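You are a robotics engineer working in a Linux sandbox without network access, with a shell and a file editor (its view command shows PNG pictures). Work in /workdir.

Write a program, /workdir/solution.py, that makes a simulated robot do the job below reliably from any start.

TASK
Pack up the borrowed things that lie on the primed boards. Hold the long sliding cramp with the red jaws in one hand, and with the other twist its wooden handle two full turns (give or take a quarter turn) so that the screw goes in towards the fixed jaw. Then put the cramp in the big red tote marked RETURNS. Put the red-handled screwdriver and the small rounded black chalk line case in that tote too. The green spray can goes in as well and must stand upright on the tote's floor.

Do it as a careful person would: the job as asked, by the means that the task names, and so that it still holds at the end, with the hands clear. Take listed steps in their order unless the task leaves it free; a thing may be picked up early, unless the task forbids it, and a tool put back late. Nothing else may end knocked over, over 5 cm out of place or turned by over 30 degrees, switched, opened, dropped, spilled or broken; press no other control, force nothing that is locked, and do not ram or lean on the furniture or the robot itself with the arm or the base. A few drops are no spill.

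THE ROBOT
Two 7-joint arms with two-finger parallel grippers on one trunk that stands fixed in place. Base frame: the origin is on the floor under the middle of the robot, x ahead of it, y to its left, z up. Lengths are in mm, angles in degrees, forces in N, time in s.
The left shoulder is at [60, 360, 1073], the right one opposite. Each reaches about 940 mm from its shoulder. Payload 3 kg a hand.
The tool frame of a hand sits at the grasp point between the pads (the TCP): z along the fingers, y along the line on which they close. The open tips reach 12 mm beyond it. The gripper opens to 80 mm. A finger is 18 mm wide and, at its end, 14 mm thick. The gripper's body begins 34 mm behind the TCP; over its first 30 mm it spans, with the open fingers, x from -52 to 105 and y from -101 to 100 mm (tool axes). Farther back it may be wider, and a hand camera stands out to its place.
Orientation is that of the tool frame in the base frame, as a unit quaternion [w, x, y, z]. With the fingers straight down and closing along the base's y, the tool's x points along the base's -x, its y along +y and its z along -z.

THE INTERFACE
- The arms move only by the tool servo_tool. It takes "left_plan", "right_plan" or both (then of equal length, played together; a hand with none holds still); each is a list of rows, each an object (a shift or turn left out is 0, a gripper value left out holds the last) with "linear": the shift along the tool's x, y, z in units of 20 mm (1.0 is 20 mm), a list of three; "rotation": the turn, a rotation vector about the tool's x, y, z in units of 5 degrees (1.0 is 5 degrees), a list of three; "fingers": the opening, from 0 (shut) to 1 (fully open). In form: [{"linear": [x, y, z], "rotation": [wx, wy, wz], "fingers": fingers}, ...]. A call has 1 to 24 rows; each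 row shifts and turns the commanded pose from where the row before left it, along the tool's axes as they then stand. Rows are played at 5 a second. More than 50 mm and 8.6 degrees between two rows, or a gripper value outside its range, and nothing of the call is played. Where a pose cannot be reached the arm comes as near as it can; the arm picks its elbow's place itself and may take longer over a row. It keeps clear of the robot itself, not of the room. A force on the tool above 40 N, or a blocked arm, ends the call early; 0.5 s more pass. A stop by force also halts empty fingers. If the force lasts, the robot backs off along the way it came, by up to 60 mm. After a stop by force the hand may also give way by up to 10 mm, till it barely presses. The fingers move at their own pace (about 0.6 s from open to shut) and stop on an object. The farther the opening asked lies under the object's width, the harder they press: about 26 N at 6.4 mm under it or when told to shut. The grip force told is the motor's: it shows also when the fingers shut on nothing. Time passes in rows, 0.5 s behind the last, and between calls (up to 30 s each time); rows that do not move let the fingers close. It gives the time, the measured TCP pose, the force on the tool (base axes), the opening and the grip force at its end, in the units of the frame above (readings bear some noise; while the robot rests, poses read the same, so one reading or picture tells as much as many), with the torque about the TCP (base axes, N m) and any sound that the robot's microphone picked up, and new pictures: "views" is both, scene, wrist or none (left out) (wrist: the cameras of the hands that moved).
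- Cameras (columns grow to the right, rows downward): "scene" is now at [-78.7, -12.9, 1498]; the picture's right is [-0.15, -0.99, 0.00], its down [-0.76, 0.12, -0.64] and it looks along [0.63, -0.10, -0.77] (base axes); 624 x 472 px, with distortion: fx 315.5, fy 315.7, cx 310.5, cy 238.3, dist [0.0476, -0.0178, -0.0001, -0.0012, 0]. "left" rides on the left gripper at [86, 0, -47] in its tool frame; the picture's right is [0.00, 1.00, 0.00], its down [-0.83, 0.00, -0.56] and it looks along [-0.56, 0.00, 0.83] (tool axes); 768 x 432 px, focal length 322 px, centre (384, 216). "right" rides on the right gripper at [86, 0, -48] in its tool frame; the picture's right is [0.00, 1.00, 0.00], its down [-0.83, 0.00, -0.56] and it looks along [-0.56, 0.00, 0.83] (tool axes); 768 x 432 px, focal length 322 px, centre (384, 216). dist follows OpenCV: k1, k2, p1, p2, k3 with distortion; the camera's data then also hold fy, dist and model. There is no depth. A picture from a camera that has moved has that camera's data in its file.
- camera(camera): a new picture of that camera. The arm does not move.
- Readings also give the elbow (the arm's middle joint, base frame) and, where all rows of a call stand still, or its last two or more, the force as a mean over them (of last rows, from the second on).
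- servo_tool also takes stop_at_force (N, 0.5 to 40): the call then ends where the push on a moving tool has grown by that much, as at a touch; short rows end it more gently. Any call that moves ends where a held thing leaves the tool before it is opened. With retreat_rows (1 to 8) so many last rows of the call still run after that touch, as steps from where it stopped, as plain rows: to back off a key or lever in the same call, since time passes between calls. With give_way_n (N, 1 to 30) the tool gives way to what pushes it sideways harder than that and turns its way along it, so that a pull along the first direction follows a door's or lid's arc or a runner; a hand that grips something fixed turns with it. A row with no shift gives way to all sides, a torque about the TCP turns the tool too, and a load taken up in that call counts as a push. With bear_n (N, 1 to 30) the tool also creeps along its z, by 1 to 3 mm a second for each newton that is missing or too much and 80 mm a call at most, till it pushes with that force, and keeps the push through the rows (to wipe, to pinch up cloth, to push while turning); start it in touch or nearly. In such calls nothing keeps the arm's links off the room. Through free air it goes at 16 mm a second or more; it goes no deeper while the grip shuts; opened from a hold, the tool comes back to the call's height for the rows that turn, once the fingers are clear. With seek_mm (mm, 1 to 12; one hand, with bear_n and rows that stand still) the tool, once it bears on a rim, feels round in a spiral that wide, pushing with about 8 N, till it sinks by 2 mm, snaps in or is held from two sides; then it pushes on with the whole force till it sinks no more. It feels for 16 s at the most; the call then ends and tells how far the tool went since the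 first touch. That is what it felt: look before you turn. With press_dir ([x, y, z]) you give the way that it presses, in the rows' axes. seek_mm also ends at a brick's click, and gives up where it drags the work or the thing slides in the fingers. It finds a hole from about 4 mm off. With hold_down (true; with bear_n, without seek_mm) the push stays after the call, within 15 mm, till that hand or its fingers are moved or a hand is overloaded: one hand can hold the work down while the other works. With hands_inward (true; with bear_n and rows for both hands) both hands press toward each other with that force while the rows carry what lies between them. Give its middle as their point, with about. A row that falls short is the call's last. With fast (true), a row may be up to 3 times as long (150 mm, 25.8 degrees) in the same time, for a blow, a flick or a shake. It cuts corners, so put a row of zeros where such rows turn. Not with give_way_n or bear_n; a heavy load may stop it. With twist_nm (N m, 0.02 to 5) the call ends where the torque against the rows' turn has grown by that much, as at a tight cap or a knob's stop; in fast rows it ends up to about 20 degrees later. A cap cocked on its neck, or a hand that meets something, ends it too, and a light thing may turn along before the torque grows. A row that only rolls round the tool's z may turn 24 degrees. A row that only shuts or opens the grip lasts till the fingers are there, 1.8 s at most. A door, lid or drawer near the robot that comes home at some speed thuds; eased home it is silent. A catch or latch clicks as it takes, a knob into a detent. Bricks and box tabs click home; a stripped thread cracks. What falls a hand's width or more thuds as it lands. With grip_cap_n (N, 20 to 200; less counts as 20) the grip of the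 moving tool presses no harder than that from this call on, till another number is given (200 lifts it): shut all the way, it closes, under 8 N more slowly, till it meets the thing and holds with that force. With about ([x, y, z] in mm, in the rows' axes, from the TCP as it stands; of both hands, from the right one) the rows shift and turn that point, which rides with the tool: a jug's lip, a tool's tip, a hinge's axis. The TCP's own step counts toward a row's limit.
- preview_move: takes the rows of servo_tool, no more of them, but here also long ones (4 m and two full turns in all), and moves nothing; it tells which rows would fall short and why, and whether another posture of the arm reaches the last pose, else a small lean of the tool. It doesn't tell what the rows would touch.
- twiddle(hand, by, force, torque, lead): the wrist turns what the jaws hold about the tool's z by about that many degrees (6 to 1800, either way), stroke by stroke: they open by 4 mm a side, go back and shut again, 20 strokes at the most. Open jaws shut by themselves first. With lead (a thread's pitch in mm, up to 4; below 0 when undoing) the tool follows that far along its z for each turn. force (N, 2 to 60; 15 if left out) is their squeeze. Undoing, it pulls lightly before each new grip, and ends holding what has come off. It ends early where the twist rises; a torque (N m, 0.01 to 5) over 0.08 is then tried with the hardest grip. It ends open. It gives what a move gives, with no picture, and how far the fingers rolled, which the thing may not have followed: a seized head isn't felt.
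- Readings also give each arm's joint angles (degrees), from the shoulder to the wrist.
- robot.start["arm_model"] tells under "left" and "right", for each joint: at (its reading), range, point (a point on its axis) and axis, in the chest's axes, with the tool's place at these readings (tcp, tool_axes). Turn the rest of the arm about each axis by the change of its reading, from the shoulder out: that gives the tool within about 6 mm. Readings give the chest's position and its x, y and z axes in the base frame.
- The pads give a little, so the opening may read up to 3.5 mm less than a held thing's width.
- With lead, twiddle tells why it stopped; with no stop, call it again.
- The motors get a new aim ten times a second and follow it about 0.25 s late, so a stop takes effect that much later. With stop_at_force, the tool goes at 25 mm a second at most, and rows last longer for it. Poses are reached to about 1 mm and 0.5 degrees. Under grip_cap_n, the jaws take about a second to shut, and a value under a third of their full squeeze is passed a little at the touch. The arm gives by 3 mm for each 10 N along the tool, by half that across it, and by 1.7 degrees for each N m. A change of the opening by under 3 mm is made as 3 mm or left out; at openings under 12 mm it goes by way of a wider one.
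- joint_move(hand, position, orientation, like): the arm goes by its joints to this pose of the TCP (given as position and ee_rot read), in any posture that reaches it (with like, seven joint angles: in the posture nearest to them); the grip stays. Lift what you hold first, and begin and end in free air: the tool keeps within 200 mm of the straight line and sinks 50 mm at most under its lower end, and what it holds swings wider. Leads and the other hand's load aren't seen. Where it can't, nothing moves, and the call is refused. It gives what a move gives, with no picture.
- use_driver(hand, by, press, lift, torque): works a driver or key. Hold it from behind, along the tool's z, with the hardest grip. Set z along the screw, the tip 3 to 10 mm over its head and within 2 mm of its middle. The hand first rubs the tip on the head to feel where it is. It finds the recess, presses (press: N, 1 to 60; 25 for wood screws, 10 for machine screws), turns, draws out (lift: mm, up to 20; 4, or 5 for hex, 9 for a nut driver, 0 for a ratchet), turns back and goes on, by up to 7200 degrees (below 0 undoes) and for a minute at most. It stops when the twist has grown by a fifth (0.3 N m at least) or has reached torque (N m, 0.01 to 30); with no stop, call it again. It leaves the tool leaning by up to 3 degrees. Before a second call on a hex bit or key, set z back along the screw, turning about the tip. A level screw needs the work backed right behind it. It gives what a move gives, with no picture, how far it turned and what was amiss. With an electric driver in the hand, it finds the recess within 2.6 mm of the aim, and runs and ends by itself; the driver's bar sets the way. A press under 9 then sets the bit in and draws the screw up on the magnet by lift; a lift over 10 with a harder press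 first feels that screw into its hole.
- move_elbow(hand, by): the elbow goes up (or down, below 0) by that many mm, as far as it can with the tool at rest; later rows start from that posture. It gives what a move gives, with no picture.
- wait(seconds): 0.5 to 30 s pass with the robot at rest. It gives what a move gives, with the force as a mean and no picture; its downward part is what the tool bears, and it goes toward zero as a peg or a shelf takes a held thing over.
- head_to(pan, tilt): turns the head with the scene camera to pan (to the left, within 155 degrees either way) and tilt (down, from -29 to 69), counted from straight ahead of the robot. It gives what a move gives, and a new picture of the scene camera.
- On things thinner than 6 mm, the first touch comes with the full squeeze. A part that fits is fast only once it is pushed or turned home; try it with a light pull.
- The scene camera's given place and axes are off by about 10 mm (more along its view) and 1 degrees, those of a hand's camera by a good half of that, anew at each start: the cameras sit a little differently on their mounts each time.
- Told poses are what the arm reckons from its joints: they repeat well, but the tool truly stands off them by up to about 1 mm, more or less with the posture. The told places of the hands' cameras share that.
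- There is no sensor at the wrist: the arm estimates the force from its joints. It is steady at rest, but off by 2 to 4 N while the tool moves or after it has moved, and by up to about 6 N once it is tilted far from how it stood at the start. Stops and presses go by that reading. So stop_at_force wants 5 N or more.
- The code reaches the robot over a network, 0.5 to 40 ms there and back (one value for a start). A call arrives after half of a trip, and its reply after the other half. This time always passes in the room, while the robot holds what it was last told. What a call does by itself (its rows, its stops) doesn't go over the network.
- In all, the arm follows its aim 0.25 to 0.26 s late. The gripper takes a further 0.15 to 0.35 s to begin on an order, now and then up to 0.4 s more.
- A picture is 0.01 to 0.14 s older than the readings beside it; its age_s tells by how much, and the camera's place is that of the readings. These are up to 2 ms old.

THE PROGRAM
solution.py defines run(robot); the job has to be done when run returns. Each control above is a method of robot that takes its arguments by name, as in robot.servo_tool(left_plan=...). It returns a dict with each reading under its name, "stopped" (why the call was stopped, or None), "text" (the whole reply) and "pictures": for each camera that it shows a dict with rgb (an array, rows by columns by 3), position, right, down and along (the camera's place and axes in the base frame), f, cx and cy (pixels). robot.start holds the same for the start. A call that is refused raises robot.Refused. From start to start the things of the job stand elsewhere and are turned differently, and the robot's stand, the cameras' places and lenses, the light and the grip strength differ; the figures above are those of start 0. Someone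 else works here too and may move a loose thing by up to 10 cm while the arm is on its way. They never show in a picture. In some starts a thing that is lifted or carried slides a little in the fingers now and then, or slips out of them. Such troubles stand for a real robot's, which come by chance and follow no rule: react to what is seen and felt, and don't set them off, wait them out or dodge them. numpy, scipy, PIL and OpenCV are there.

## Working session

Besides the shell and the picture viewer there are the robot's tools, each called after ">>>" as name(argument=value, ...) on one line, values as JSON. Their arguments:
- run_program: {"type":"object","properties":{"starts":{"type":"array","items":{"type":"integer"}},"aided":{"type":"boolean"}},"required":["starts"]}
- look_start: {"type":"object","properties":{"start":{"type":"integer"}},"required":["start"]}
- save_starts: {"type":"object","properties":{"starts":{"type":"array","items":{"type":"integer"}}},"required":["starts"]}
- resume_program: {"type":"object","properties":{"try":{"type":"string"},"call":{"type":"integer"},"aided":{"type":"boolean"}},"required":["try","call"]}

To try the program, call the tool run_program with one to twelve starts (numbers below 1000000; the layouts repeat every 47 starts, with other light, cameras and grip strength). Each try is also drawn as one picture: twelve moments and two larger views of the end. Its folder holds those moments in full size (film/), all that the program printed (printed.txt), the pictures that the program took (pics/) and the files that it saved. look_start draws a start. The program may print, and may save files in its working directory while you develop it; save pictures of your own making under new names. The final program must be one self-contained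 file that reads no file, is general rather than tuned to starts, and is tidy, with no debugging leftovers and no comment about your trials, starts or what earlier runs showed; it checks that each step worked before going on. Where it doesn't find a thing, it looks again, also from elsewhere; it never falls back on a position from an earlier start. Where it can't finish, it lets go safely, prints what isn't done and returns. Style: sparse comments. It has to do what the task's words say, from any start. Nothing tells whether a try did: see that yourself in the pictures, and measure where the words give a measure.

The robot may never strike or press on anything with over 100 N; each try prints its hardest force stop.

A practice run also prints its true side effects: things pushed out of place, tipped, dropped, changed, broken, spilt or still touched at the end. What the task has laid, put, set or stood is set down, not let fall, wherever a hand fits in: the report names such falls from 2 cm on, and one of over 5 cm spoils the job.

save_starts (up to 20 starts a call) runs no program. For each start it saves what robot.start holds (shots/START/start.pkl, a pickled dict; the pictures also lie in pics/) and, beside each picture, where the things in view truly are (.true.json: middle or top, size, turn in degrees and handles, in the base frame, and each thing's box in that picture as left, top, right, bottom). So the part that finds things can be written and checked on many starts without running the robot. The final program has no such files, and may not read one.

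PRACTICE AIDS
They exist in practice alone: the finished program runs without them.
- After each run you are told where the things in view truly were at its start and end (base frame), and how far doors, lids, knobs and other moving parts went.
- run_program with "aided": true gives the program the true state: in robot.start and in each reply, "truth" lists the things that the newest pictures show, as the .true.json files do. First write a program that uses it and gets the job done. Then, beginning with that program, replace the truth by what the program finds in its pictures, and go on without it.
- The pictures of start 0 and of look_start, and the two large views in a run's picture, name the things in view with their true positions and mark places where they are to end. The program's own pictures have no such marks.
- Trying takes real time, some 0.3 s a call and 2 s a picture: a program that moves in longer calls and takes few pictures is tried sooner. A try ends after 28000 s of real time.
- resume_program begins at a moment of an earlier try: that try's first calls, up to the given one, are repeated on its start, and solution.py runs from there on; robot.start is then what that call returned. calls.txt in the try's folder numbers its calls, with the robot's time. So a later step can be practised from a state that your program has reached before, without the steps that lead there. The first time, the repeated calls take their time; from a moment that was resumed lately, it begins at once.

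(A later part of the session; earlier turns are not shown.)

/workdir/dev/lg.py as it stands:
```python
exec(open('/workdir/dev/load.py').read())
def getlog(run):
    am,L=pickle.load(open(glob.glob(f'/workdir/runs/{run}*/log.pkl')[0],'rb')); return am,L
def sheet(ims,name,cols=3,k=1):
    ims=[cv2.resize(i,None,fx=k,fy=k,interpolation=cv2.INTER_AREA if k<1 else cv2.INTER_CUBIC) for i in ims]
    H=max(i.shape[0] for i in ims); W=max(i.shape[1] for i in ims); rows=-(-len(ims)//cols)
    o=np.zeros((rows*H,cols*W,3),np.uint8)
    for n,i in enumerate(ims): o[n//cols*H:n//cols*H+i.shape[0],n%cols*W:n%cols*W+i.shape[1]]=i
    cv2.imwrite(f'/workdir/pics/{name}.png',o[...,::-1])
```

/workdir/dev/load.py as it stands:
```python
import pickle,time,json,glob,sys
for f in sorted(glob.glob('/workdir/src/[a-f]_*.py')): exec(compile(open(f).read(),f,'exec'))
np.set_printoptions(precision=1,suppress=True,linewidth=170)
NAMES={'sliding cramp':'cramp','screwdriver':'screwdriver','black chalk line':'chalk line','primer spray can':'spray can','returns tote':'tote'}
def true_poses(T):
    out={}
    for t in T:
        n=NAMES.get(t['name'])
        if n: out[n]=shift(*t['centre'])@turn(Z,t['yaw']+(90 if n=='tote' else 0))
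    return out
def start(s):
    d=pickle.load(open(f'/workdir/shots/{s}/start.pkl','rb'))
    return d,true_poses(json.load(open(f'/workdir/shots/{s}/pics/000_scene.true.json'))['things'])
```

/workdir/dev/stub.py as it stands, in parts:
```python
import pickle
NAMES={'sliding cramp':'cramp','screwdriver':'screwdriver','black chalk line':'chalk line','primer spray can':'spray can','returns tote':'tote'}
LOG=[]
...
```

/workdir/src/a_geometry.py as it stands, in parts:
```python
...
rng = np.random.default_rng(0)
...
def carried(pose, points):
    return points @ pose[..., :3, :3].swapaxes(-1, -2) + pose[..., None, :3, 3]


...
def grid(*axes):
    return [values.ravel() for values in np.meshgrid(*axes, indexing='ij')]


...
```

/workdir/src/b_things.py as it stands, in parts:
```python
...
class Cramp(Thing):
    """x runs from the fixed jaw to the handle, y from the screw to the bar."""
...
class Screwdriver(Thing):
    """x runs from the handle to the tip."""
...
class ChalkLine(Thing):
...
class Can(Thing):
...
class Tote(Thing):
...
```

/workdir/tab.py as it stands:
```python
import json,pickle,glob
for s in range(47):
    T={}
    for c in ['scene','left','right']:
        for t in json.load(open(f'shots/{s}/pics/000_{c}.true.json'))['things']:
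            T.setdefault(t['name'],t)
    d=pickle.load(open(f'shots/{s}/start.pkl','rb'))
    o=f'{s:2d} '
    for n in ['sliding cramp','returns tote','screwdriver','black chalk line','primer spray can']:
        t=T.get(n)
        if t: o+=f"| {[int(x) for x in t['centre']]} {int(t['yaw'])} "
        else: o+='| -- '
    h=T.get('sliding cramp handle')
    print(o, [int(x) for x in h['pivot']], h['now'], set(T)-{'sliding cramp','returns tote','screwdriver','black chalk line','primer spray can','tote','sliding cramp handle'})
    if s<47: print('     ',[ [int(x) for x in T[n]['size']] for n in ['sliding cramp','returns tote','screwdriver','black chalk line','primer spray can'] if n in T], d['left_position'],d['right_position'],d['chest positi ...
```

View /workdir/pics/a.png

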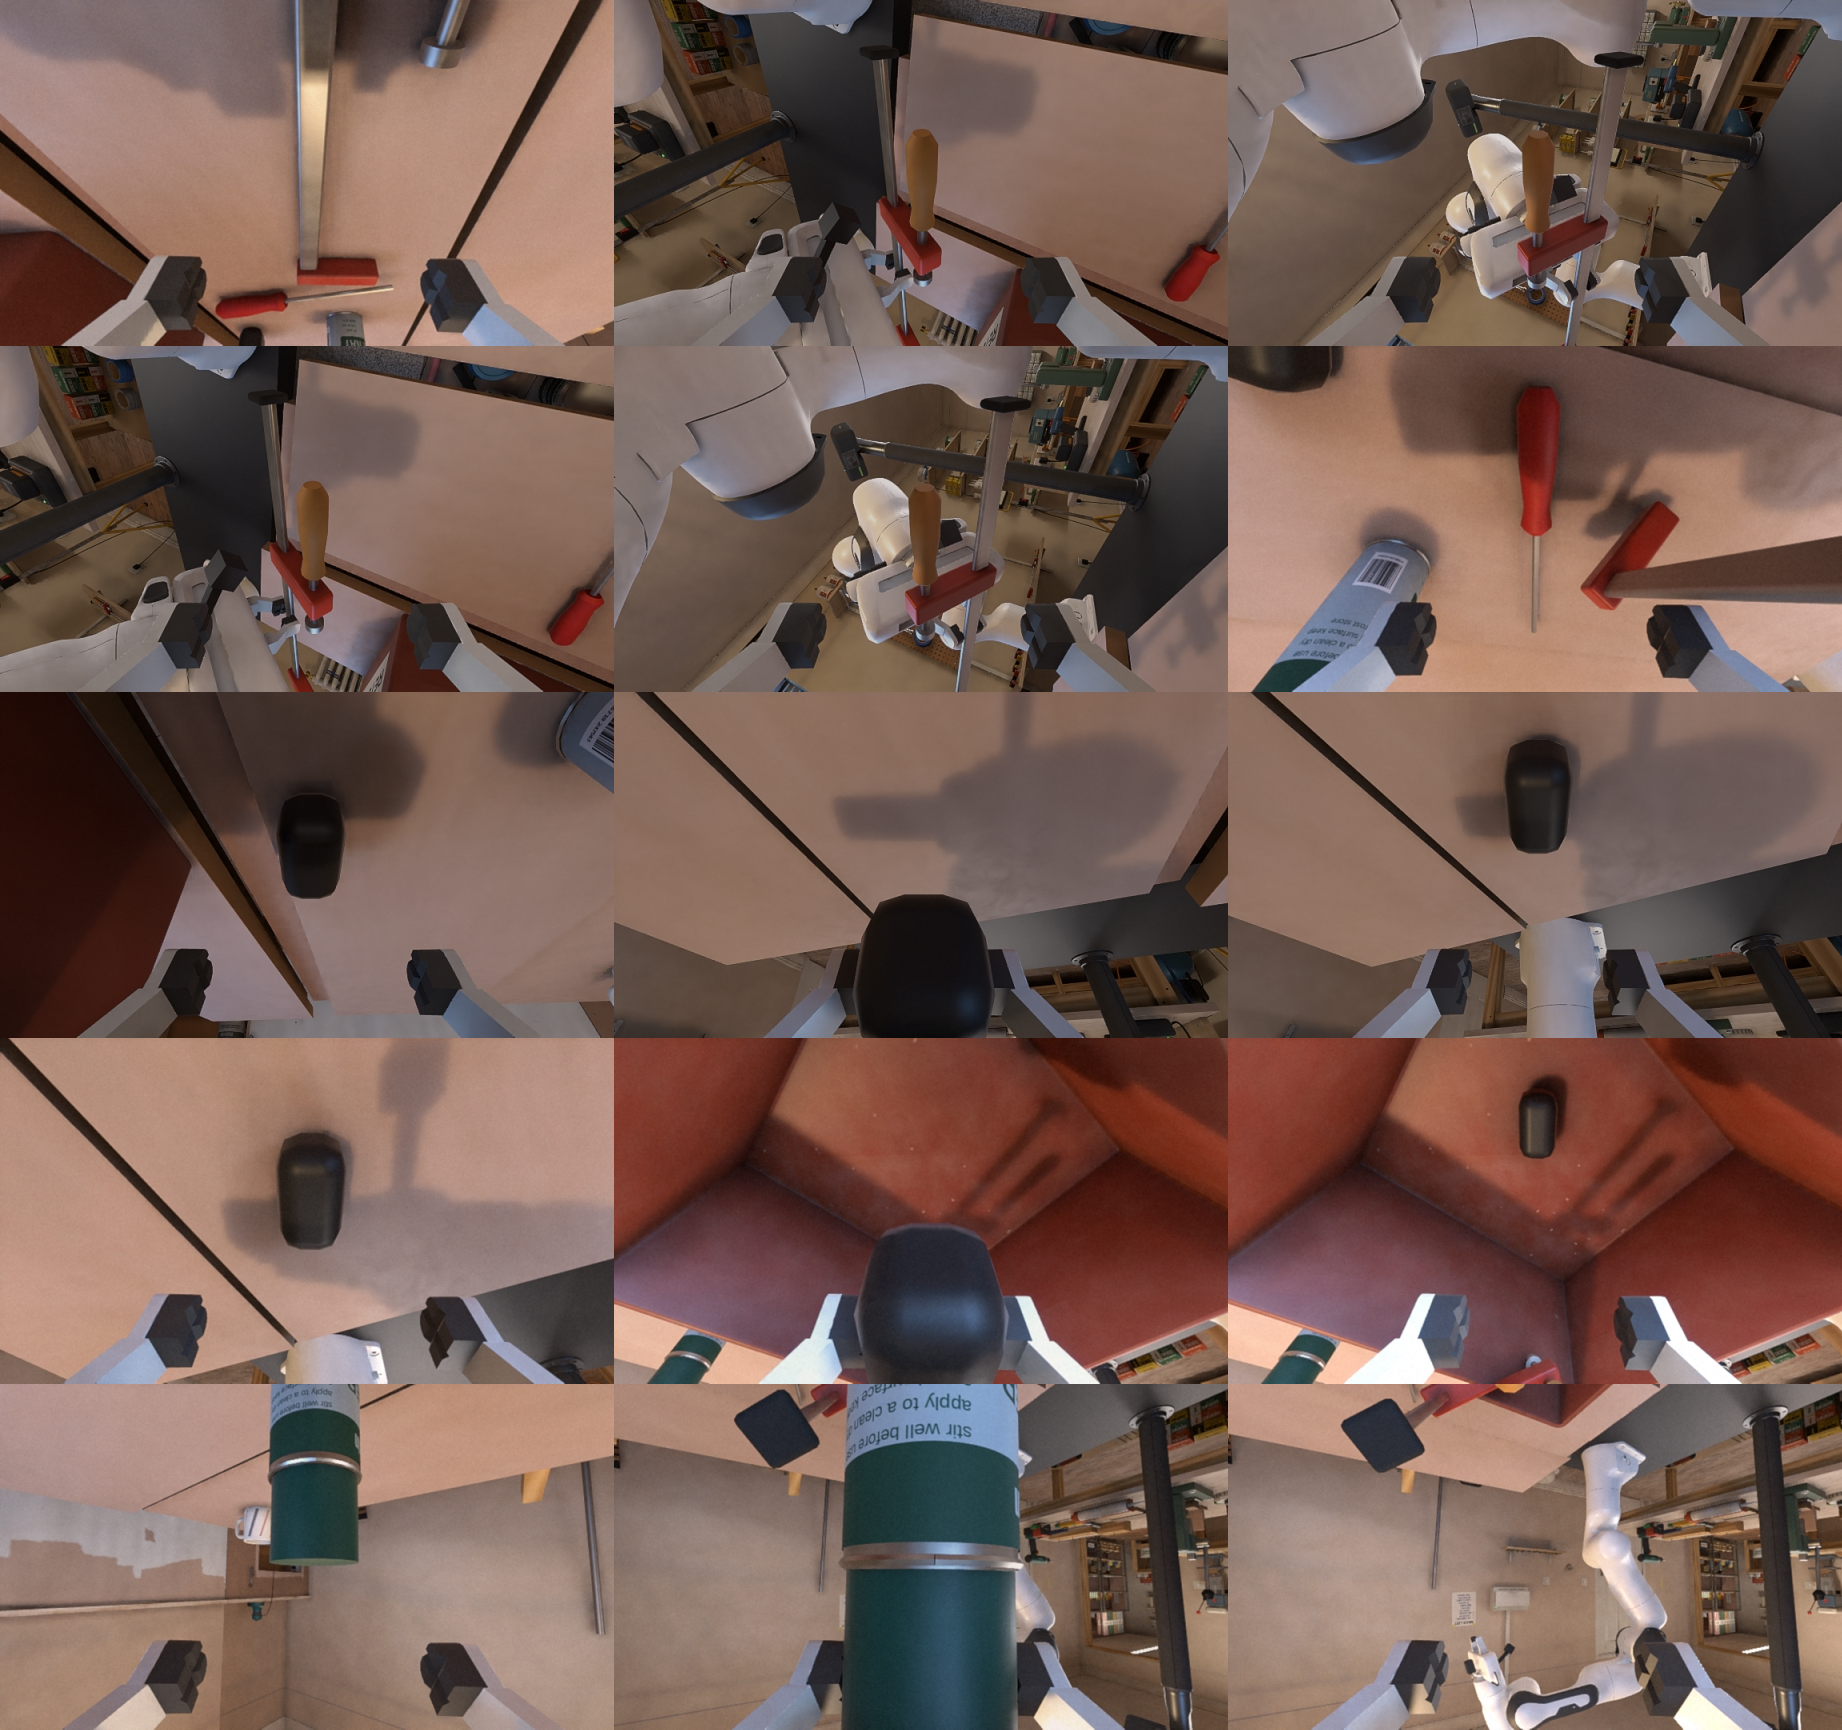

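```bash
cd /workdir; cat > dev/v2.py <<'E'
exec(open('/workdir/dev/lg.py').read())
ims=[]
for s in (3,7,11,19,23,29,33,41):
    d,T=start(s)
    for c in ('scene','left','right'): ims.append(d['pictures'][c]['rgb'])
sheet(ims,'a',4,0.6)
for s in range(47):
    d,T=start(s); p=d['pictures']
    print(s,[ (round(p[c]['f']),p[c]['rgb'].shape[:2],p[c].get('dist') is not None,round(p[c]['cx'])) for c in p], d['head pan, tilt'] if 'head pan, tilt' in d else '') if s<12 else 0
print(p['scene'].keys())
E
python3 dev/v2.py; python3 tab.py | head -60
```

```text
0 [(316, (472, 624), True, 310), (322, (432, 768), False, 384), (322, (432, 768), False, 384)] [-8.6, 50.4]
1 [(314, (472, 624), True, 310), (322, (432, 768), False, 384), (322, (432, 768), False, 384)] [-1.7, 41.2]
2 [(262, (472, 624), True, 310), (322, (432, 768), False, 384), (322, (432, 768), False, 384)] [-8.6, 49.9]
3 [(299, (472, 624), True, 310), (322, (432, 768), False, 384), (322, (432, 768), False, 384)] [0.7, 46.2]
4 [(288, (472, 624), True, 310), (322, (432, 768), False, 384), (322, (432, 768), False, 384)] [-1.6, 45.4]
5 [(314, (472, 624), True, 310), (322, (432, 768), False, 384), (322, (432, 768), False, 384)] [3.6, 45.3]
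6 [(280, (472, 624), True, 310), (322, (432, 768), False, 384), (322, (432, 768), False, 384)] [6.0, 50.3]
7 [(247, (472, 624), True, 310), (322, (432, 768), False, 384), (322, (432, 768), False, 384)] [5.2, 42.1]
8 [(318, (472, 624), True, 310), (322, (432, 768), False, 384), (322, (432, 768), False, 384)] [-4.5, 42.6]
9 [(270, (472, 624), True, 310), (322, (432, 768), False, 384), (322, (432, 768), False, 384)] [-0.1, 46.1]
10 [(264, (472, 624), True, 310), (322, (432, 768), False, 384), (322, (432, 768), False, 384)] [-9.9, 49.9]
11 [(265, (472, 624), True, 310), (322, (432, 768), False, 384), (322, (432, 768), False, 384)] [-11.4, 46.8]
dict_keys(['position', 'right', 'down', 'along', 'f', 'cx', 'cy', 'fy', 'dist', 'model', 'age_s', 'rgb'])
 0 | [400, 233, 823] 172 | [680, -210, 912] -90 | [665, 155, 825] 102 | [839, 47, 834] 171 | [786, 210, 902] -129  [315, 273, 823] 0.0 set()
      [[421, 85, 22], [320, 360, 200], [234, 26, 26], [70, 40, 45], [56, 56, 180]] [576.0, 306.3, 1282.5] [451.5, -176.4, 1327.1] [0.1, -0.3, 1073.0] [-8.6, 50.4]
 1 | [400, 121, 821] -90 | [680, -260, 912] -90 | [645, 48, 824] -175 | [806, 158, 834] 17 | [886, 6, 902] -161  [372, 30, 825] 0.0 set()
      [[421, 85, 22], [320, 360, 200], [234, 26, 26], [70, 40, 45], [56, 56, 180]] [515.5, 192.6, 1302.1] [479.1, -239.2, 1270.3] [-0.2, 0.1, 1073.0] [-1.7, 41.2]
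 2 | [417, 103, 823] -175 | [680, -210, 912] -90 | [649, 271, 825] -168 | [814, 83, 834] 33 | [814, 298, 902] -175  [324, 123, 823] 0.0 set()
      [[421, 85, 22], [320, 360, 200], [234, 26, 26], [70, 40, 45], [56, 56, 180]] [585.6, 328.7, 1241.6] [587.3, -190.5, 1283.4] [-0.0, 0.1, 1072.9] [-8.6, 49.9]
 3 | [390, 73, 823] -172 | [680, -210, 912] -90 | [755, 202, 825] 5 | [559, 216, 834] -172 | [714, 293, 902] -90  [297, 88, 823] 0.0 set()
      [[421, 85, 22], [320, 360, 200], [234, 26, 26], [70, 40, 45], [56, 56, 180]] [468.1, 243.9, 1323.3] [469.5, -123.9, 1310.8] [0.2, 0.2, 1073.0] [0.7, 46.2]
 4 | [400, 121, 821] -90 | [680, -260, 912] -90 | [551, 190, 824] -45 | [780, 172, 834] 118 | [936, 106, 902] 178  [372, 30, 825] 0.0 set()
      [[421, 85, 22], [320, 360, 200], [234, 26, 26], [70, 40, 45], [56, 56, 180]] [521.2, 266.6, 1270.6] [483.5, -222.8, 1323.8] [0.1, 0.1, 1072.9] [-1.6, 45.4]
 5 | [400, 171, 821] -90 | [680, -210, 912] -90 | [539, 225, 824] 108 | [902, 113, 834] 3 | [925, 187, 902] -170  [372, 81, 825] 0.0 set()
      [[421, 85, 22], [320, 360, 200], [234, 26, 26], [70, 40, 45], [56, 56, 180]] [487.3, 308.3, 1296.4] [468.4, -125.8, 1226.0] [-0.1, -0.2, 1073.0] [3.6, 45.3]
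 6 | [353, 174, 823] 56 | [680, -210, 912] -90 | [561, 166, 825] -95 | [840, 136, 834] 164 | [702, 199, 902] 50  [426, 233, 823] 0.0 set()
      [[421, 85, 22], [320, 360, 200], [234, 26, 26], [70, 40, 45], [56, 56, 180]] [571.2, 278.1, 1290.0] [466.4, -132.6, 1300.0] [0.0, -0.1, 1073.0] [6.0, 50.3]
 7 | [400, 171, 821] -90 | [680, -210, 912] -90 | [539, 147, 824] 78 | [814, 251, 834] 98 | [925, 89, 902] -67  [372, 80, 825] 0.0 {'sliding cramp jaw', 'sliding cramp pad'}
      [[421, 85, 22], [320, 360, 200], [234, 26, 26], [70, 40, 45], [56, 56, 180]] [493.8, 216.1, 1236.4] [627.3, -225.7, 1272.2] [-0.0, 0.0, 1073.0] [5.2, 42.1]
 8 | [400, 171, 821] -90 | [680, -210, 912] -90 | [721, 221, 824] -96 | [640, 244, 834] 52 | [752, 42, 902] 155  [372, 81, 825] 0.0 set()
      [[421, 85, 22], [320, 360, 200], [234, 26, 26], [70, 40, 45], [56, 56, 180]] [501.5, 220.5, 1326.4] [451.2, -179.0, 1323.0] [-0.1, 0.0, 1073.0] [-4.5, 42.6]
 9 | [400, 171, 821] -90 | [680, -210, 912] -90 | [659, 239, 824] 67 | [833, 66, 834] -154 | [758, 207, 902] 79  [372, 81, 825] 0.0 set()
      [[421, 85, 22], [320, 360, 200], [234, 26, 26], [70, 40, 45], [56, 56, 180]] [509.8, 289.8, 1313.7] [468.5, -126.3, 1227.0] [0.1, -0.0, 1072.9] [-0.1, 46.1]
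10 | [400, 71, 821] -90 | [680, -310, 912] -90 | [760, 120, 824] -84 | [493, 8, 834] 77 | [670, 141, 902] -158  [372, -19, 825] 0.0 set()
      [[421, 85, 22], [320, 360, 200], [234, 26, 26], [70, 40, 45], [56, 56, 180]] [438.6, 206.6, 1307.7] [634.6, -256.6, 1265.7] [0.3, -0.1, 1073.1] [-9.9, 49.9]
11 | [365, 67, 823] 120 | [680, -310, 912] -90 | [690, 100, 825] 90 | [874, 12, 834] 69 | [759, 149, 902] 101  [344, 160, 823] 0.0 set()
      [[421, 85, 22], [320, 360, 200], [234, 26, 26], [70, 40, 45], [56, 56, 180]] [487.4, 223.7, 1289.9] [481.1, -246.4, 1293.2] [-0.0, 0.1, 1073.0] [-11.4, 46.8]
12 | [400, 121, 821] -90 | [680, -260, 912] -90 | [581, 74, 824] -51 | [736, 221, 834] 139 | [990, 180, 902] 60  [372, 30, 825] 0.0 set()
      [[421, 85, 22], [320, 360, 200], [234, 26, 26], [70, 40, 45], [56, 56, 180]] [559.8, 141.6, 1311.6] [587.3, -312.0, 1270.2] [0.1, -0.0, 1073.0] [-9.9, 45.4]
13 | [400, 271, 821] -90 | [680, -110, 912] -90 | [561, 229, 824] -142 | [818, 252, 834] -115 | [950, 201, 902] -42  [372, 180, 825] 0.0 set()
      [[421, 85, 22], [320, 360, 200], [234, 26, 26], [70, 40, 45], [56, 56, 180]] [411.2, 349.5, 1285.5] [508.5, -135.6, 1259.0] [-0.1, -0.1, 1073.0] [14.2, 48.9]
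14 | [400, 121, 821] -90 | [680, -260, 912] -90 | [612, 201, 824] -43 | [546, 49, 834] 82 | [849, 109, 902] 46  [372, 30, 825] 0.0 set()
      [[421, 85, 22], [320, 360, 200], [234, 26, 26], [70, 40, 45], [56, 56, 180]] [445.3, 193.7, 1312.3] [605.1, -279.6, 1281.1] [0.1, 0.0, 1073.0] [2.1, 37.5]
15 | [400, 221, 821] -90 | [680, -160, 912] -90 | [504, 284, 824] -75 | [628, 115, 834] -118 | [760, 101, 902] 86  [372, 130, 825] 0.0 set()
      [[421, 85, 22], [320, 360, 200], [234, 26, 26], [70, 40, 45], [56, 56, 180]] [570.9, 352.3, 1250.2] [500.4, -175.1, 1298.0] [-0.2, 0.1, 1073.2] [0.3, 47.6]
16 | [379, 196, 823] 40 | [680, -210, 912] -90 | [717, 285, 825] 161 | [712, 163, 834] -119 | [847, 154, 902] 156  [466, 233, 823] 0.0 set()
      [[421, 85, 22], [320, 360, 200], [234, 26, 26], [70, 40, 45], [56, 56, 180]] [599.8, 285.4, 1310.5] [473.4, -102.5, 1328.1] [-0.0, 0.1, 1072.9] [0.7, 47.3]
17 | [418, 211, 823] -54 | [730, -160, 912] -90 | [642, 261, 825] -81 | [836, 97, 834] 150 | [785, 237, 902] -34  [448, 122, 823] 0.0 set()
      [[421, 85, 22], [320, 360, 200], [234, 26, 26], [70, 40, 45], [56, 56, 180]] [543.3, 329.9, 1233.2] [472.2, -109.4, 1259.0] [0.0, 0.1, 1073.2] [10.4, 42.3]
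18 | [400, 121, 821] -90 | [680, -260, 912] -90 | [619, 179, 824] -86 | [677, -2, 834] 63 | [823, 141, 902] -89  [372, 30, 825] 0.0 set()
      [[421, 85, 22], [320, 360, 200], [234, 26, 26], [70, 40, 45], [56, 56, 180]] [497.6, 250.3, 1301.1] [610.9, -252.4, 1238.5] [-0.1, 0.1, 1072.9] [-2.2, 46.6]
19 | [379, 118, 821] -102 | [680, -260, 912] -90 | [555, 83, 824] -90 | [826, 145, 834] -155 | [611, 120, 902] -81  [333, 35, 824] 0.0 set()
      [[421, 85, 22], [320, 360, 200], [234, 26, 26], [70, 40, 45], [56, 56, 180]] [628.4, 228.2, 1233.0] [477.7, -247.4, 1228.3] [-0.2, -0.0, 1072.8] [-4.2, 43.6]
20 | [400, 121, 821] -90 | [680, -260, 912] -90 | [647, 153, 824] 152 | [904, 63, 834] 84 | [990, 30, 902] -141  [372, 30, 825] 0.0 set()
      [[421, 85, 22], [320, 360, 200], [234, 26, 26], [70, 40, 45], [56, 56, 180]] [555.5, 137.2, 1283.3] [494.0, -246.4, 1327.2] [0.1, -0.0, 1072.9] [2.7, 44.4]
21 | [400, 221, 821] -90 | [680, -160, 912] -90 | [550, 284, 824] 130 | [717, 225, 834] -107 | [843, 166, 902] -110  [372, 131, 825] 0.0 set()
      [[421, 85, 22], [320, 360, 200], [234, 26, 26], [70, 40, 45], [56, 56, 180]] [525.4, 275.2, 1301.6] [582.0, -124.3, 1288.1] [0.2, -0.1, 1072.9] [0.5, 49.9]
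22 | [400, 171, 821] -90 | [680, -210, 912] -90 | [619, 274, 824] -31 | [629, 83, 834] 162 | [896, 164, 902] -106  [372, 80, 825] 0.0 set()
      [[421, 85, 22], [320, 360, 200], [234, 26, 26], [70, 40, 45], [56, 56, 180]] [546.8, 303.6, 1303.9] [510.7, -197.2, 1328.9] [0.0, 0.1, 1073.0] [1.6, 38.5]
23 | [571, 135, 823] -19 | [680, -210, 912] -90 | [607, 299, 825] -5 | [875, 127, 834] -124 | [839, 231, 902] -38  [647, 79, 823] 0.0 {'sliding cramp jaw', 'sliding cramp pad'}
      [[421, 85, 22], [320, 360, 200], [234, 26, 26], [70, 40, 45], [56, 56, 180]] [612.5, 284.3, 1225.4] [639.7, -269.4, 1243.9] [-0.1, -0.1, 1073.1] [-1.4, 39.8]
24 | [400, 171, 821] -90 | [680, -210, 912] -90 | [582, 55, 825] -163 | [872, 108, 834] -17 | [771, 160, 902] -143  [372, 81, 825] 0.0 set()
      [[421, 85, 22], [320, 360, 200], [234, 26, 26], [70, 40, 45], [56, 56, 180]] [498.0, 295.5, 1307.7] [468.0, -127.5, 1272.1] [-0.2, -0.0, 1072.9] [4.2, 50.0]
25 | [450, 121, 821] -90 | [730, -260, 912] -90 | [582, 192, 824] -74 | [819, 142, 834] 157 | [680, 23, 902] 119  [422, 30, 825] 0.0 set()
      [[421, 85, 22], [320, 360, 200], [234, 26, 26], [70, 40, 45], [56, 56, 180]] [568.3, 211.1, 1272.2] [642.8, -201.9, 1238.2] [0.1, 0.0, 1072.9] [5.0, 35.6]
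26 | [361, 166, 821] -90 | [680, -210, 912] -90 | [576, 79, 825] -177 | [819, 84, 834] 10 | [805, 282, 902] 143  [332, 76, 825] 0.0 set()
      [[421, 85, 22], [320, 360, 200], [234, 26, 26], [70, 40, 45], [56, 56, 180]] [473.5, 250.4, 1298.9] [551.7, -139.9, 1254.7] [-0.0, -0.1, 1073.1] [2.8, 46.3]
27 | [366, -124, 823] -56 | [680, -510, 912] -90 | [561, -123, 825] -88 | [637, -120, 834] 135 | [966, -222, 902] -150  [392, -215, 823] 0.0 set()
      [[421, 85, 22], [320, 360, 200], [234, 26, 26], [70, 40, 45], [56, 56, 180]] [410.5, -11.6, 1332.8] [484.3, -400.1, 1317.2] [0.1, 0.2, 1073.0] [-22.8, 45.3]
28 | [400, 371, 821] -90 | [680, -10, 912] -90 | [607, 420, 825] 14 | [627, 336, 834] -11 | [950, 270, 902] 31  [372, 280, 825] 0.0 {'sliding cramp jaw', 'sliding cramp pad'}
      [[421, 85, 22], [320, 360, 200], [234, 26, 26], [70, 40, 45], [56, 56, 180]] [366.7, 375.3, 1253.2] [528.8, 32.0, 1247.3] [-0.1, 0.0, 1073.2] [17.6, 46.0]
29 | [450, 171, 821] -90 | [730, -210, 912] -90 | [599, 160, 824] -60 | [941, 196, 834] -102 | [725, 154, 902] 53  [422, 80, 825] 0.0 {'sliding cramp jaw', 'sliding cramp pad'}
      [[421, 85, 22], [320, 360, 200], [234, 26, 26], [70, 40, 45], [56, 56, 180]] [519.0, 222.7, 1236.4] [518.6, -213.4, 1241.7] [0.1, -0.2, 1073.0] [5.3, 36.6]
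```

View /workdir/pics/a.png

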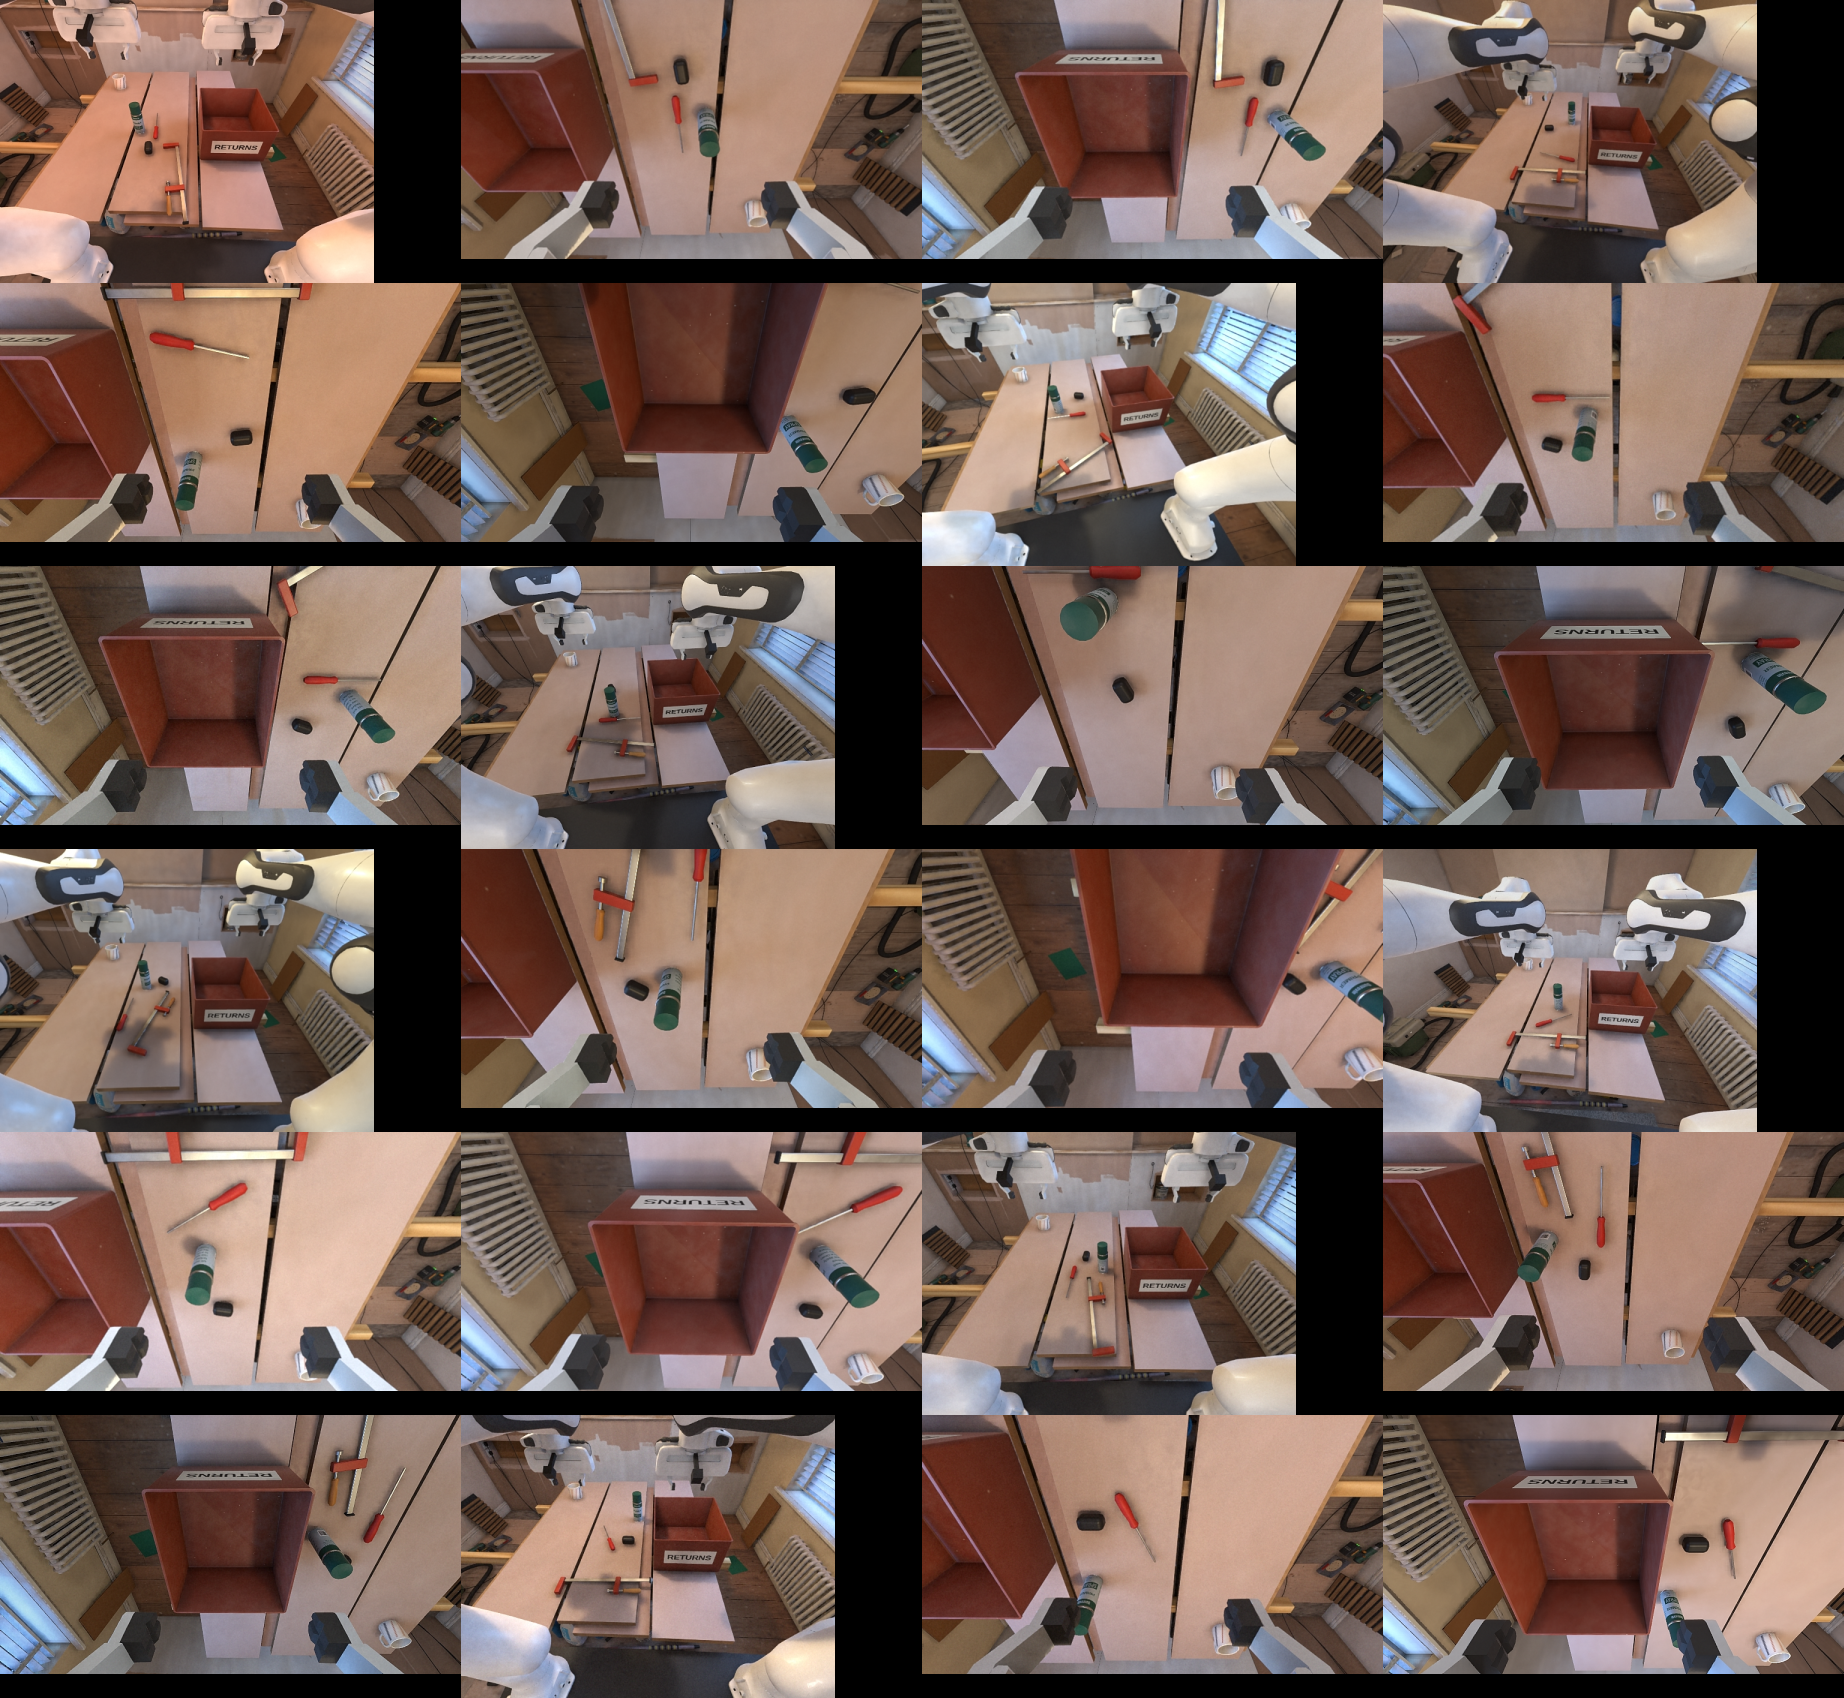

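```bash
cd /workdir; cat > dev/v3.py <<'E'
exec(open('/workdir/dev/lg.py').read())
import matplotlib; matplotlib.use('Agg'); import matplotlib.pyplot as plt
def proj(p,P):
    R=np.array([p['right'],p['down'],p['along']]); c=(P-np.array(p['position']))@R.T
    return c[...,:2]/c[...,2:]*p['f']+[p['cx'],p['cy']],c[...,2]
def und(p):
    if 'dist' not in p: return p['rgb']
    K=np.array([[p['f'],0,p['cx']],[0,p['fy'],p['cy']],[0,0,1]]); K2=K.copy(); K2[1,1]=p['f']
    return cv2.undistort(p['rgb'],K,np.array(p['dist']),None,K2)
things={t.name:t for t in (Cramp(),Screwdriver(),ChalkLine(),Can(),Tote())}
fig,ax=plt.subplots(2,2,figsize=(20,16))
W=[]
for s in range(47):
    d,T=start(s)
    for c,p in d['pictures'].items():
        im=und(p).astype(float); H,Wd=im.shape[:2]
        x,y=grid(np.arange(400,1000,15),np.arange(-300,700,15)); uv,z=proj(p,np.c_[x,y,np.full(len(x),812)])
        ok=(uv>=0).all(1)&(uv<[Wd-1,H-1]).all(1)&(z>0); px=im[uv[ok,1].astype(int),uv[ok,0].astype(int)]
        g=px[:,1]; px=px[g>0.75*np.percentile(g,85)]; white=np.median(px,0); W.append([s,*white,len(px)])
        lg=np.log((im+6)/(white+6)); a=lg[...,0]-lg[...,1]; b=lg[...,1]-lg[...,2]; l=lg.mean(2)
        k=0 if c=='scene' else 1
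        for n,t in things.items():
            for part,col in zip(t.parts,{'cramp':['r','r','orange','c'],'screwdriver':['m'],'chalk line':['k'],'spray can':['g'],'tote':['brown']}[n]):
                uv,z=proj(p,carried(T[n],part.points))
                if z.min()<50 or ((uv<0)|(uv>[Wd,H])).any() or col=='c': continue
                m=np.zeros((H,Wd),np.uint8); cv2.fillConvexPoly(m,cv2.convexHull(uv.astype(np.int32)),1)
                sc={'r':a,'m':a,'orange':b,'k':-l,'g':-a,'brown':a}[col]; area=m.sum()
                if n!='tote':
                    # slide the hull to the best place
                    ys,xs=np.nonzero(m); best_=max(((sc[(ys+dy).clip(0,H-1),(xs+dx).clip(0,Wd-1)].mean(),dx,dy) for dx in range(-12,13) for dy in range(-12,13)))
                    m=np.roll(m,(best_[2],best_[1]),(0,1))
                m=cv2.erode(m,np.ones((2,2) if k==0 else (3,3) if n!='tote' else (25,25))); ys,xs=np.nonzero(m)
                if not len(ys): continue
                i=rng.integers(len(ys),size=12); ys,xs=ys[i],xs[i]
                ax[0,k].plot(a[ys,xs],b[ys,xs],'.',color=col,ms=2); ax[1,k].plot(a[ys,xs],l[ys,xs],'.',color=col,ms=2)
        ys,xs=rng.integers(H,size=60),rng.integers(Wd,size=60)
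        ax[0,k].plot(a[ys,xs],b[ys,xs],'.',color='skyblue',ms=1,zorder=0); ax[1,k].plot(a[ys,xs],l[ys,xs],'.',color='skyblue',ms=1,zorder=0)
for a in ax.ravel(): a.grid(); a.set_xlim(-1.3,1.5)
plt.tight_layout(); plt.savefig('pics/a.png',dpi=80)
W=np.array(W); print(W.min(0),W.max(0)); print(np.percentile(np.log(W[:,1]/W[:,2]),[0,10,50,90,100])*100,np.percentile(np.log(W[:,2]/W[:,3]),[0,10,50,90,100])*100)
E
python3 dev/v3.py
```

```text
Traceback (most recent call last):
  File "/workdir/dev/v3.py", line 2, in <module>
    import matplotlib; matplotlib.use('Agg'); import matplotlib.pyplot as plt
    ^^^^^^^^^^^^^^^^^
ModuleNotFoundError: No module named 'matplotlib'
```

View /workdir/pics/a.png

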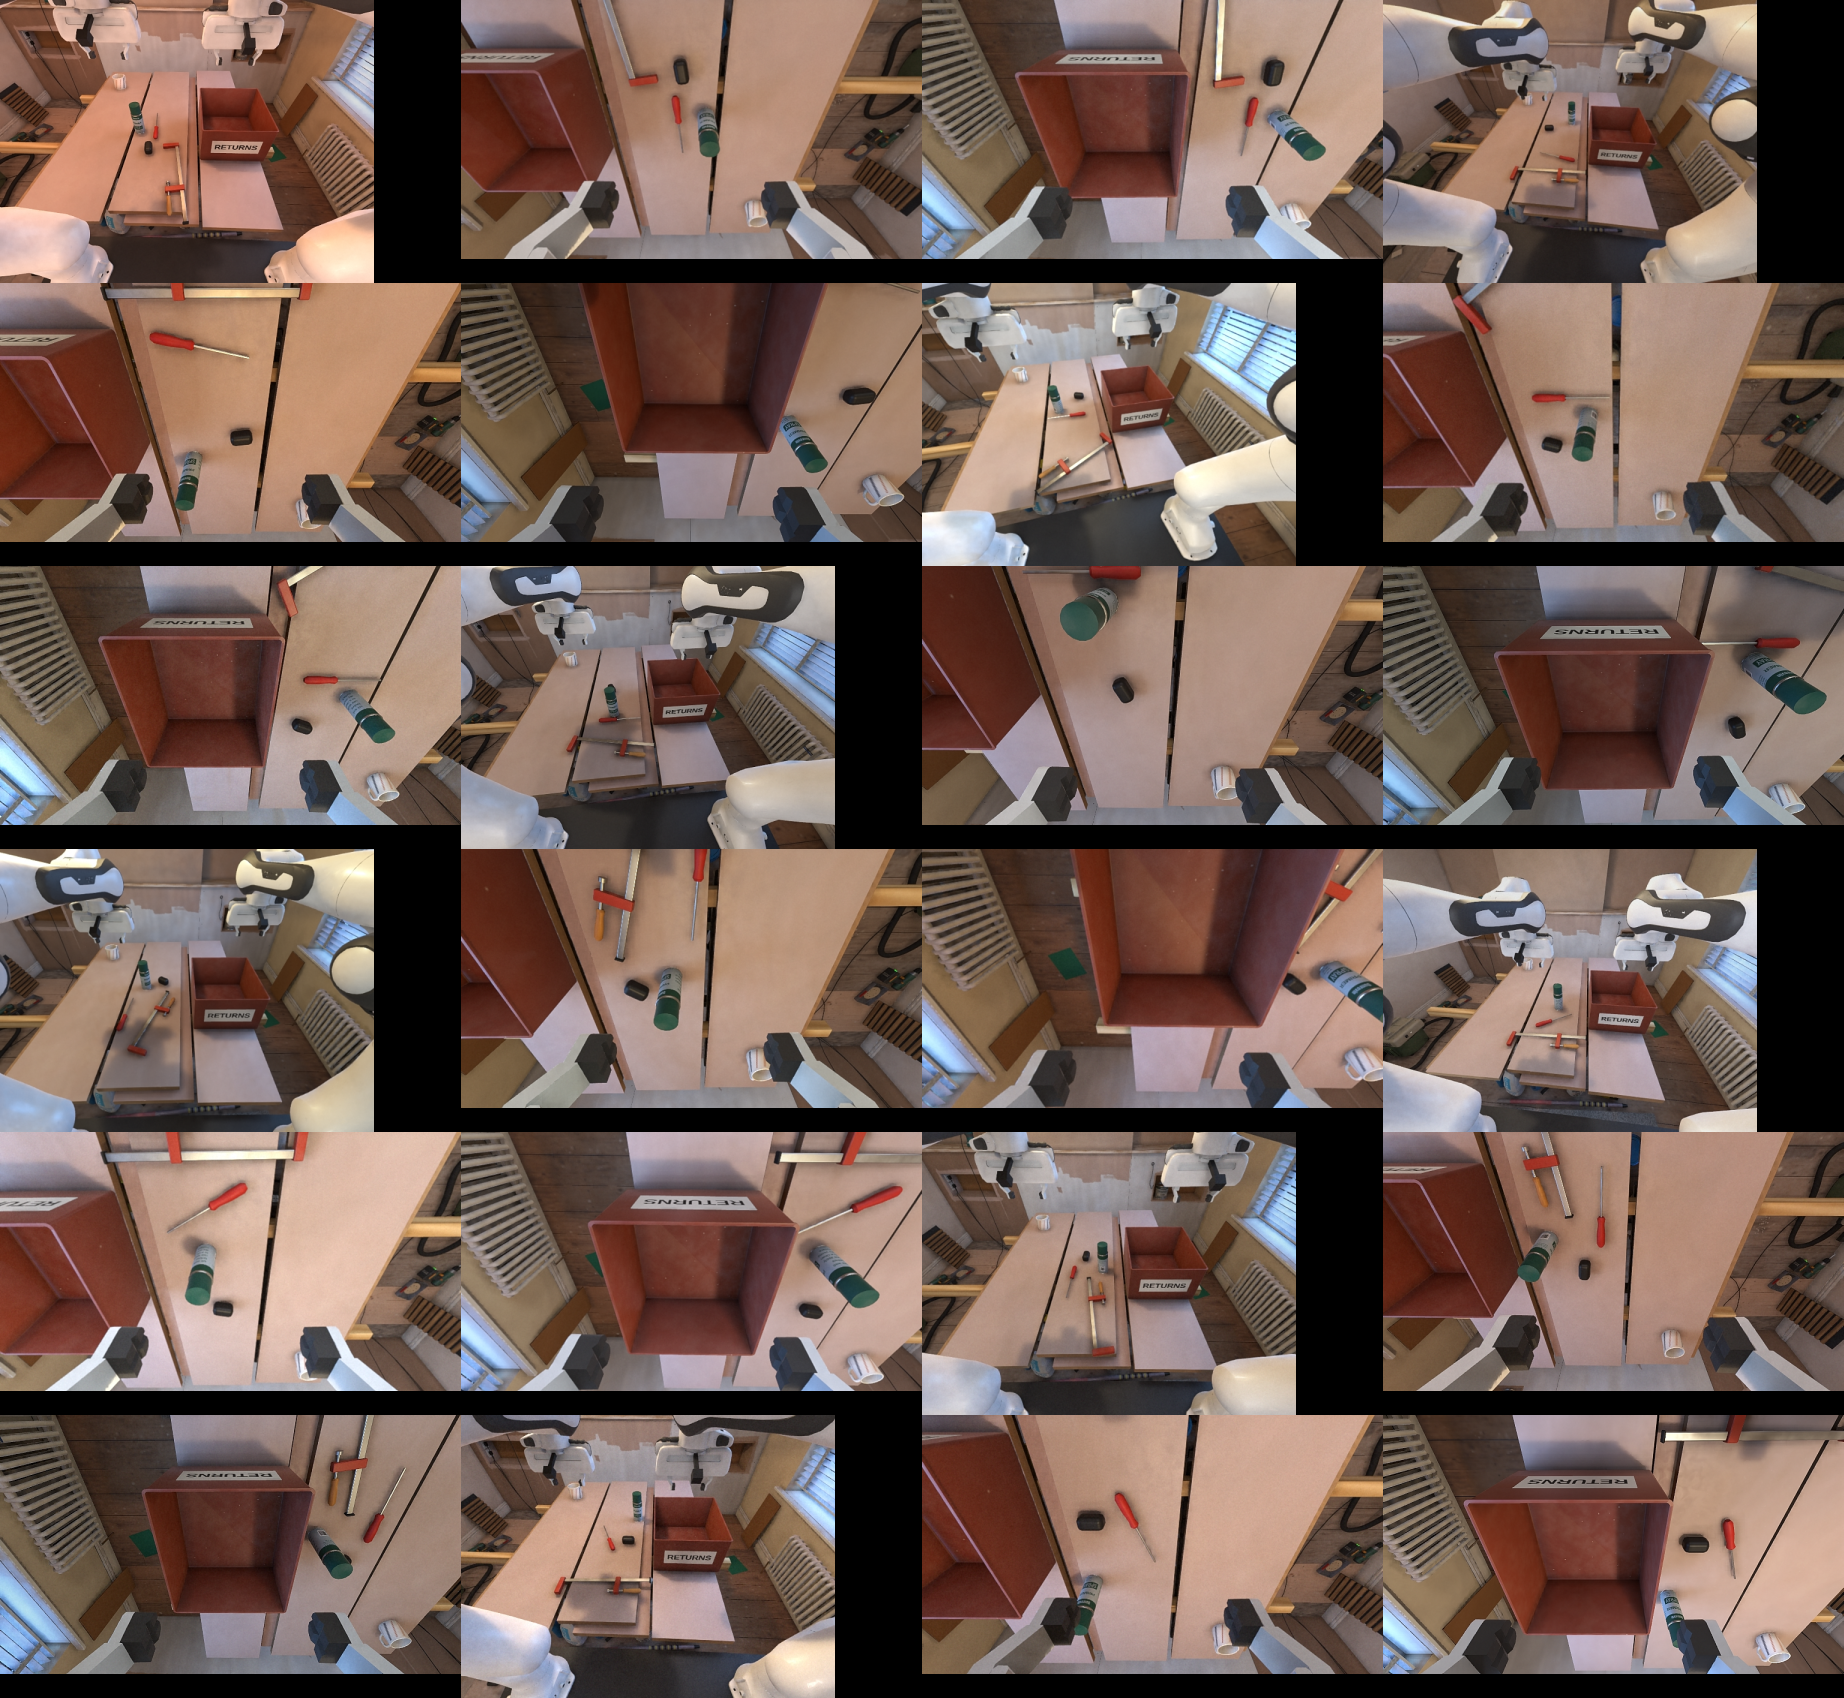

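```bash
cd /workdir; python3 - <<'E'
s=open('dev/v3.py').read()
s=s.replace("import matplotlib; matplotlib.use('Agg'); import matplotlib.pyplot as plt\n","""COL={'r':(255,0,0),'orange':(255,160,0),'m':(255,0,255),'k':(0,0,0),'g':(0,170,0),'brown':(120,70,30),'skyblue':(150,200,255)}
class Ax:
    def __init__(s,y0,y1):
        s.im=np.full((500,700,3),255,np.uint8); s.y=(y0,y1); s.q=[]
        for v in np.arange(-1.2,1.6,.2): x=s.px(v,0)[0]; s.im[:,x]=220; cv2.putText(s.im,f'{v:.1f}',(int(x),495),0,.35,(0,0,0))
        for v in np.arange(y0+.2,y1,.2): y=s.px(0,v)[1]; s.im[y]=220; cv2.putText(s.im,f'{v:.1f}',(0,int(y)),0,.35,(0,0,0))
    def px(s,a,b): return np.clip((np.asarray(a)+1.3)/2.9*700,0,698).astype(int),np.clip((s.y[1]-np.asarray(b))/(s.y[1]-s.y[0])*500,0,498).astype(int)
    def plot(s,a,b,_,color,ms,zorder=1): s.q.append((zorder,s.px(a,b),COL[color],ms))
    def done(s):
        for z,(x,y),c,ms in sorted(s.q,key=lambda t:t[0]):
            for i in range(ms):
                for j in range(ms): s.im[y+i,x+j]=c
        return s.im
""")
s=s.replace("fig,ax=plt.subplots(2,2,figsize=(20,16))","ax=np.array([[Ax(-.8,1.2),Ax(-.8,1.2)],[Ax(-2.6,.6),Ax(-2.6,.6)]])")
s=s.replace("for a in ax.ravel(): a.grid(); a.set_xlim(-1.3,1.5)\nplt.tight_layout(); plt.savefig('pics/a.png',dpi=80)","sheet([a.done() for a in ax.ravel()],'a',2)")
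open('dev/v3.py','w').write(s)
E
python3 dev/v3.py
```

```text
[  0. 156. 124. 103. 334.] [  46.  255.  237.  213. 1862.]
[ 5.6 17.  20.9 24.8 36.8] [ 3.3  9.9 14.  19.9 24.8]
```

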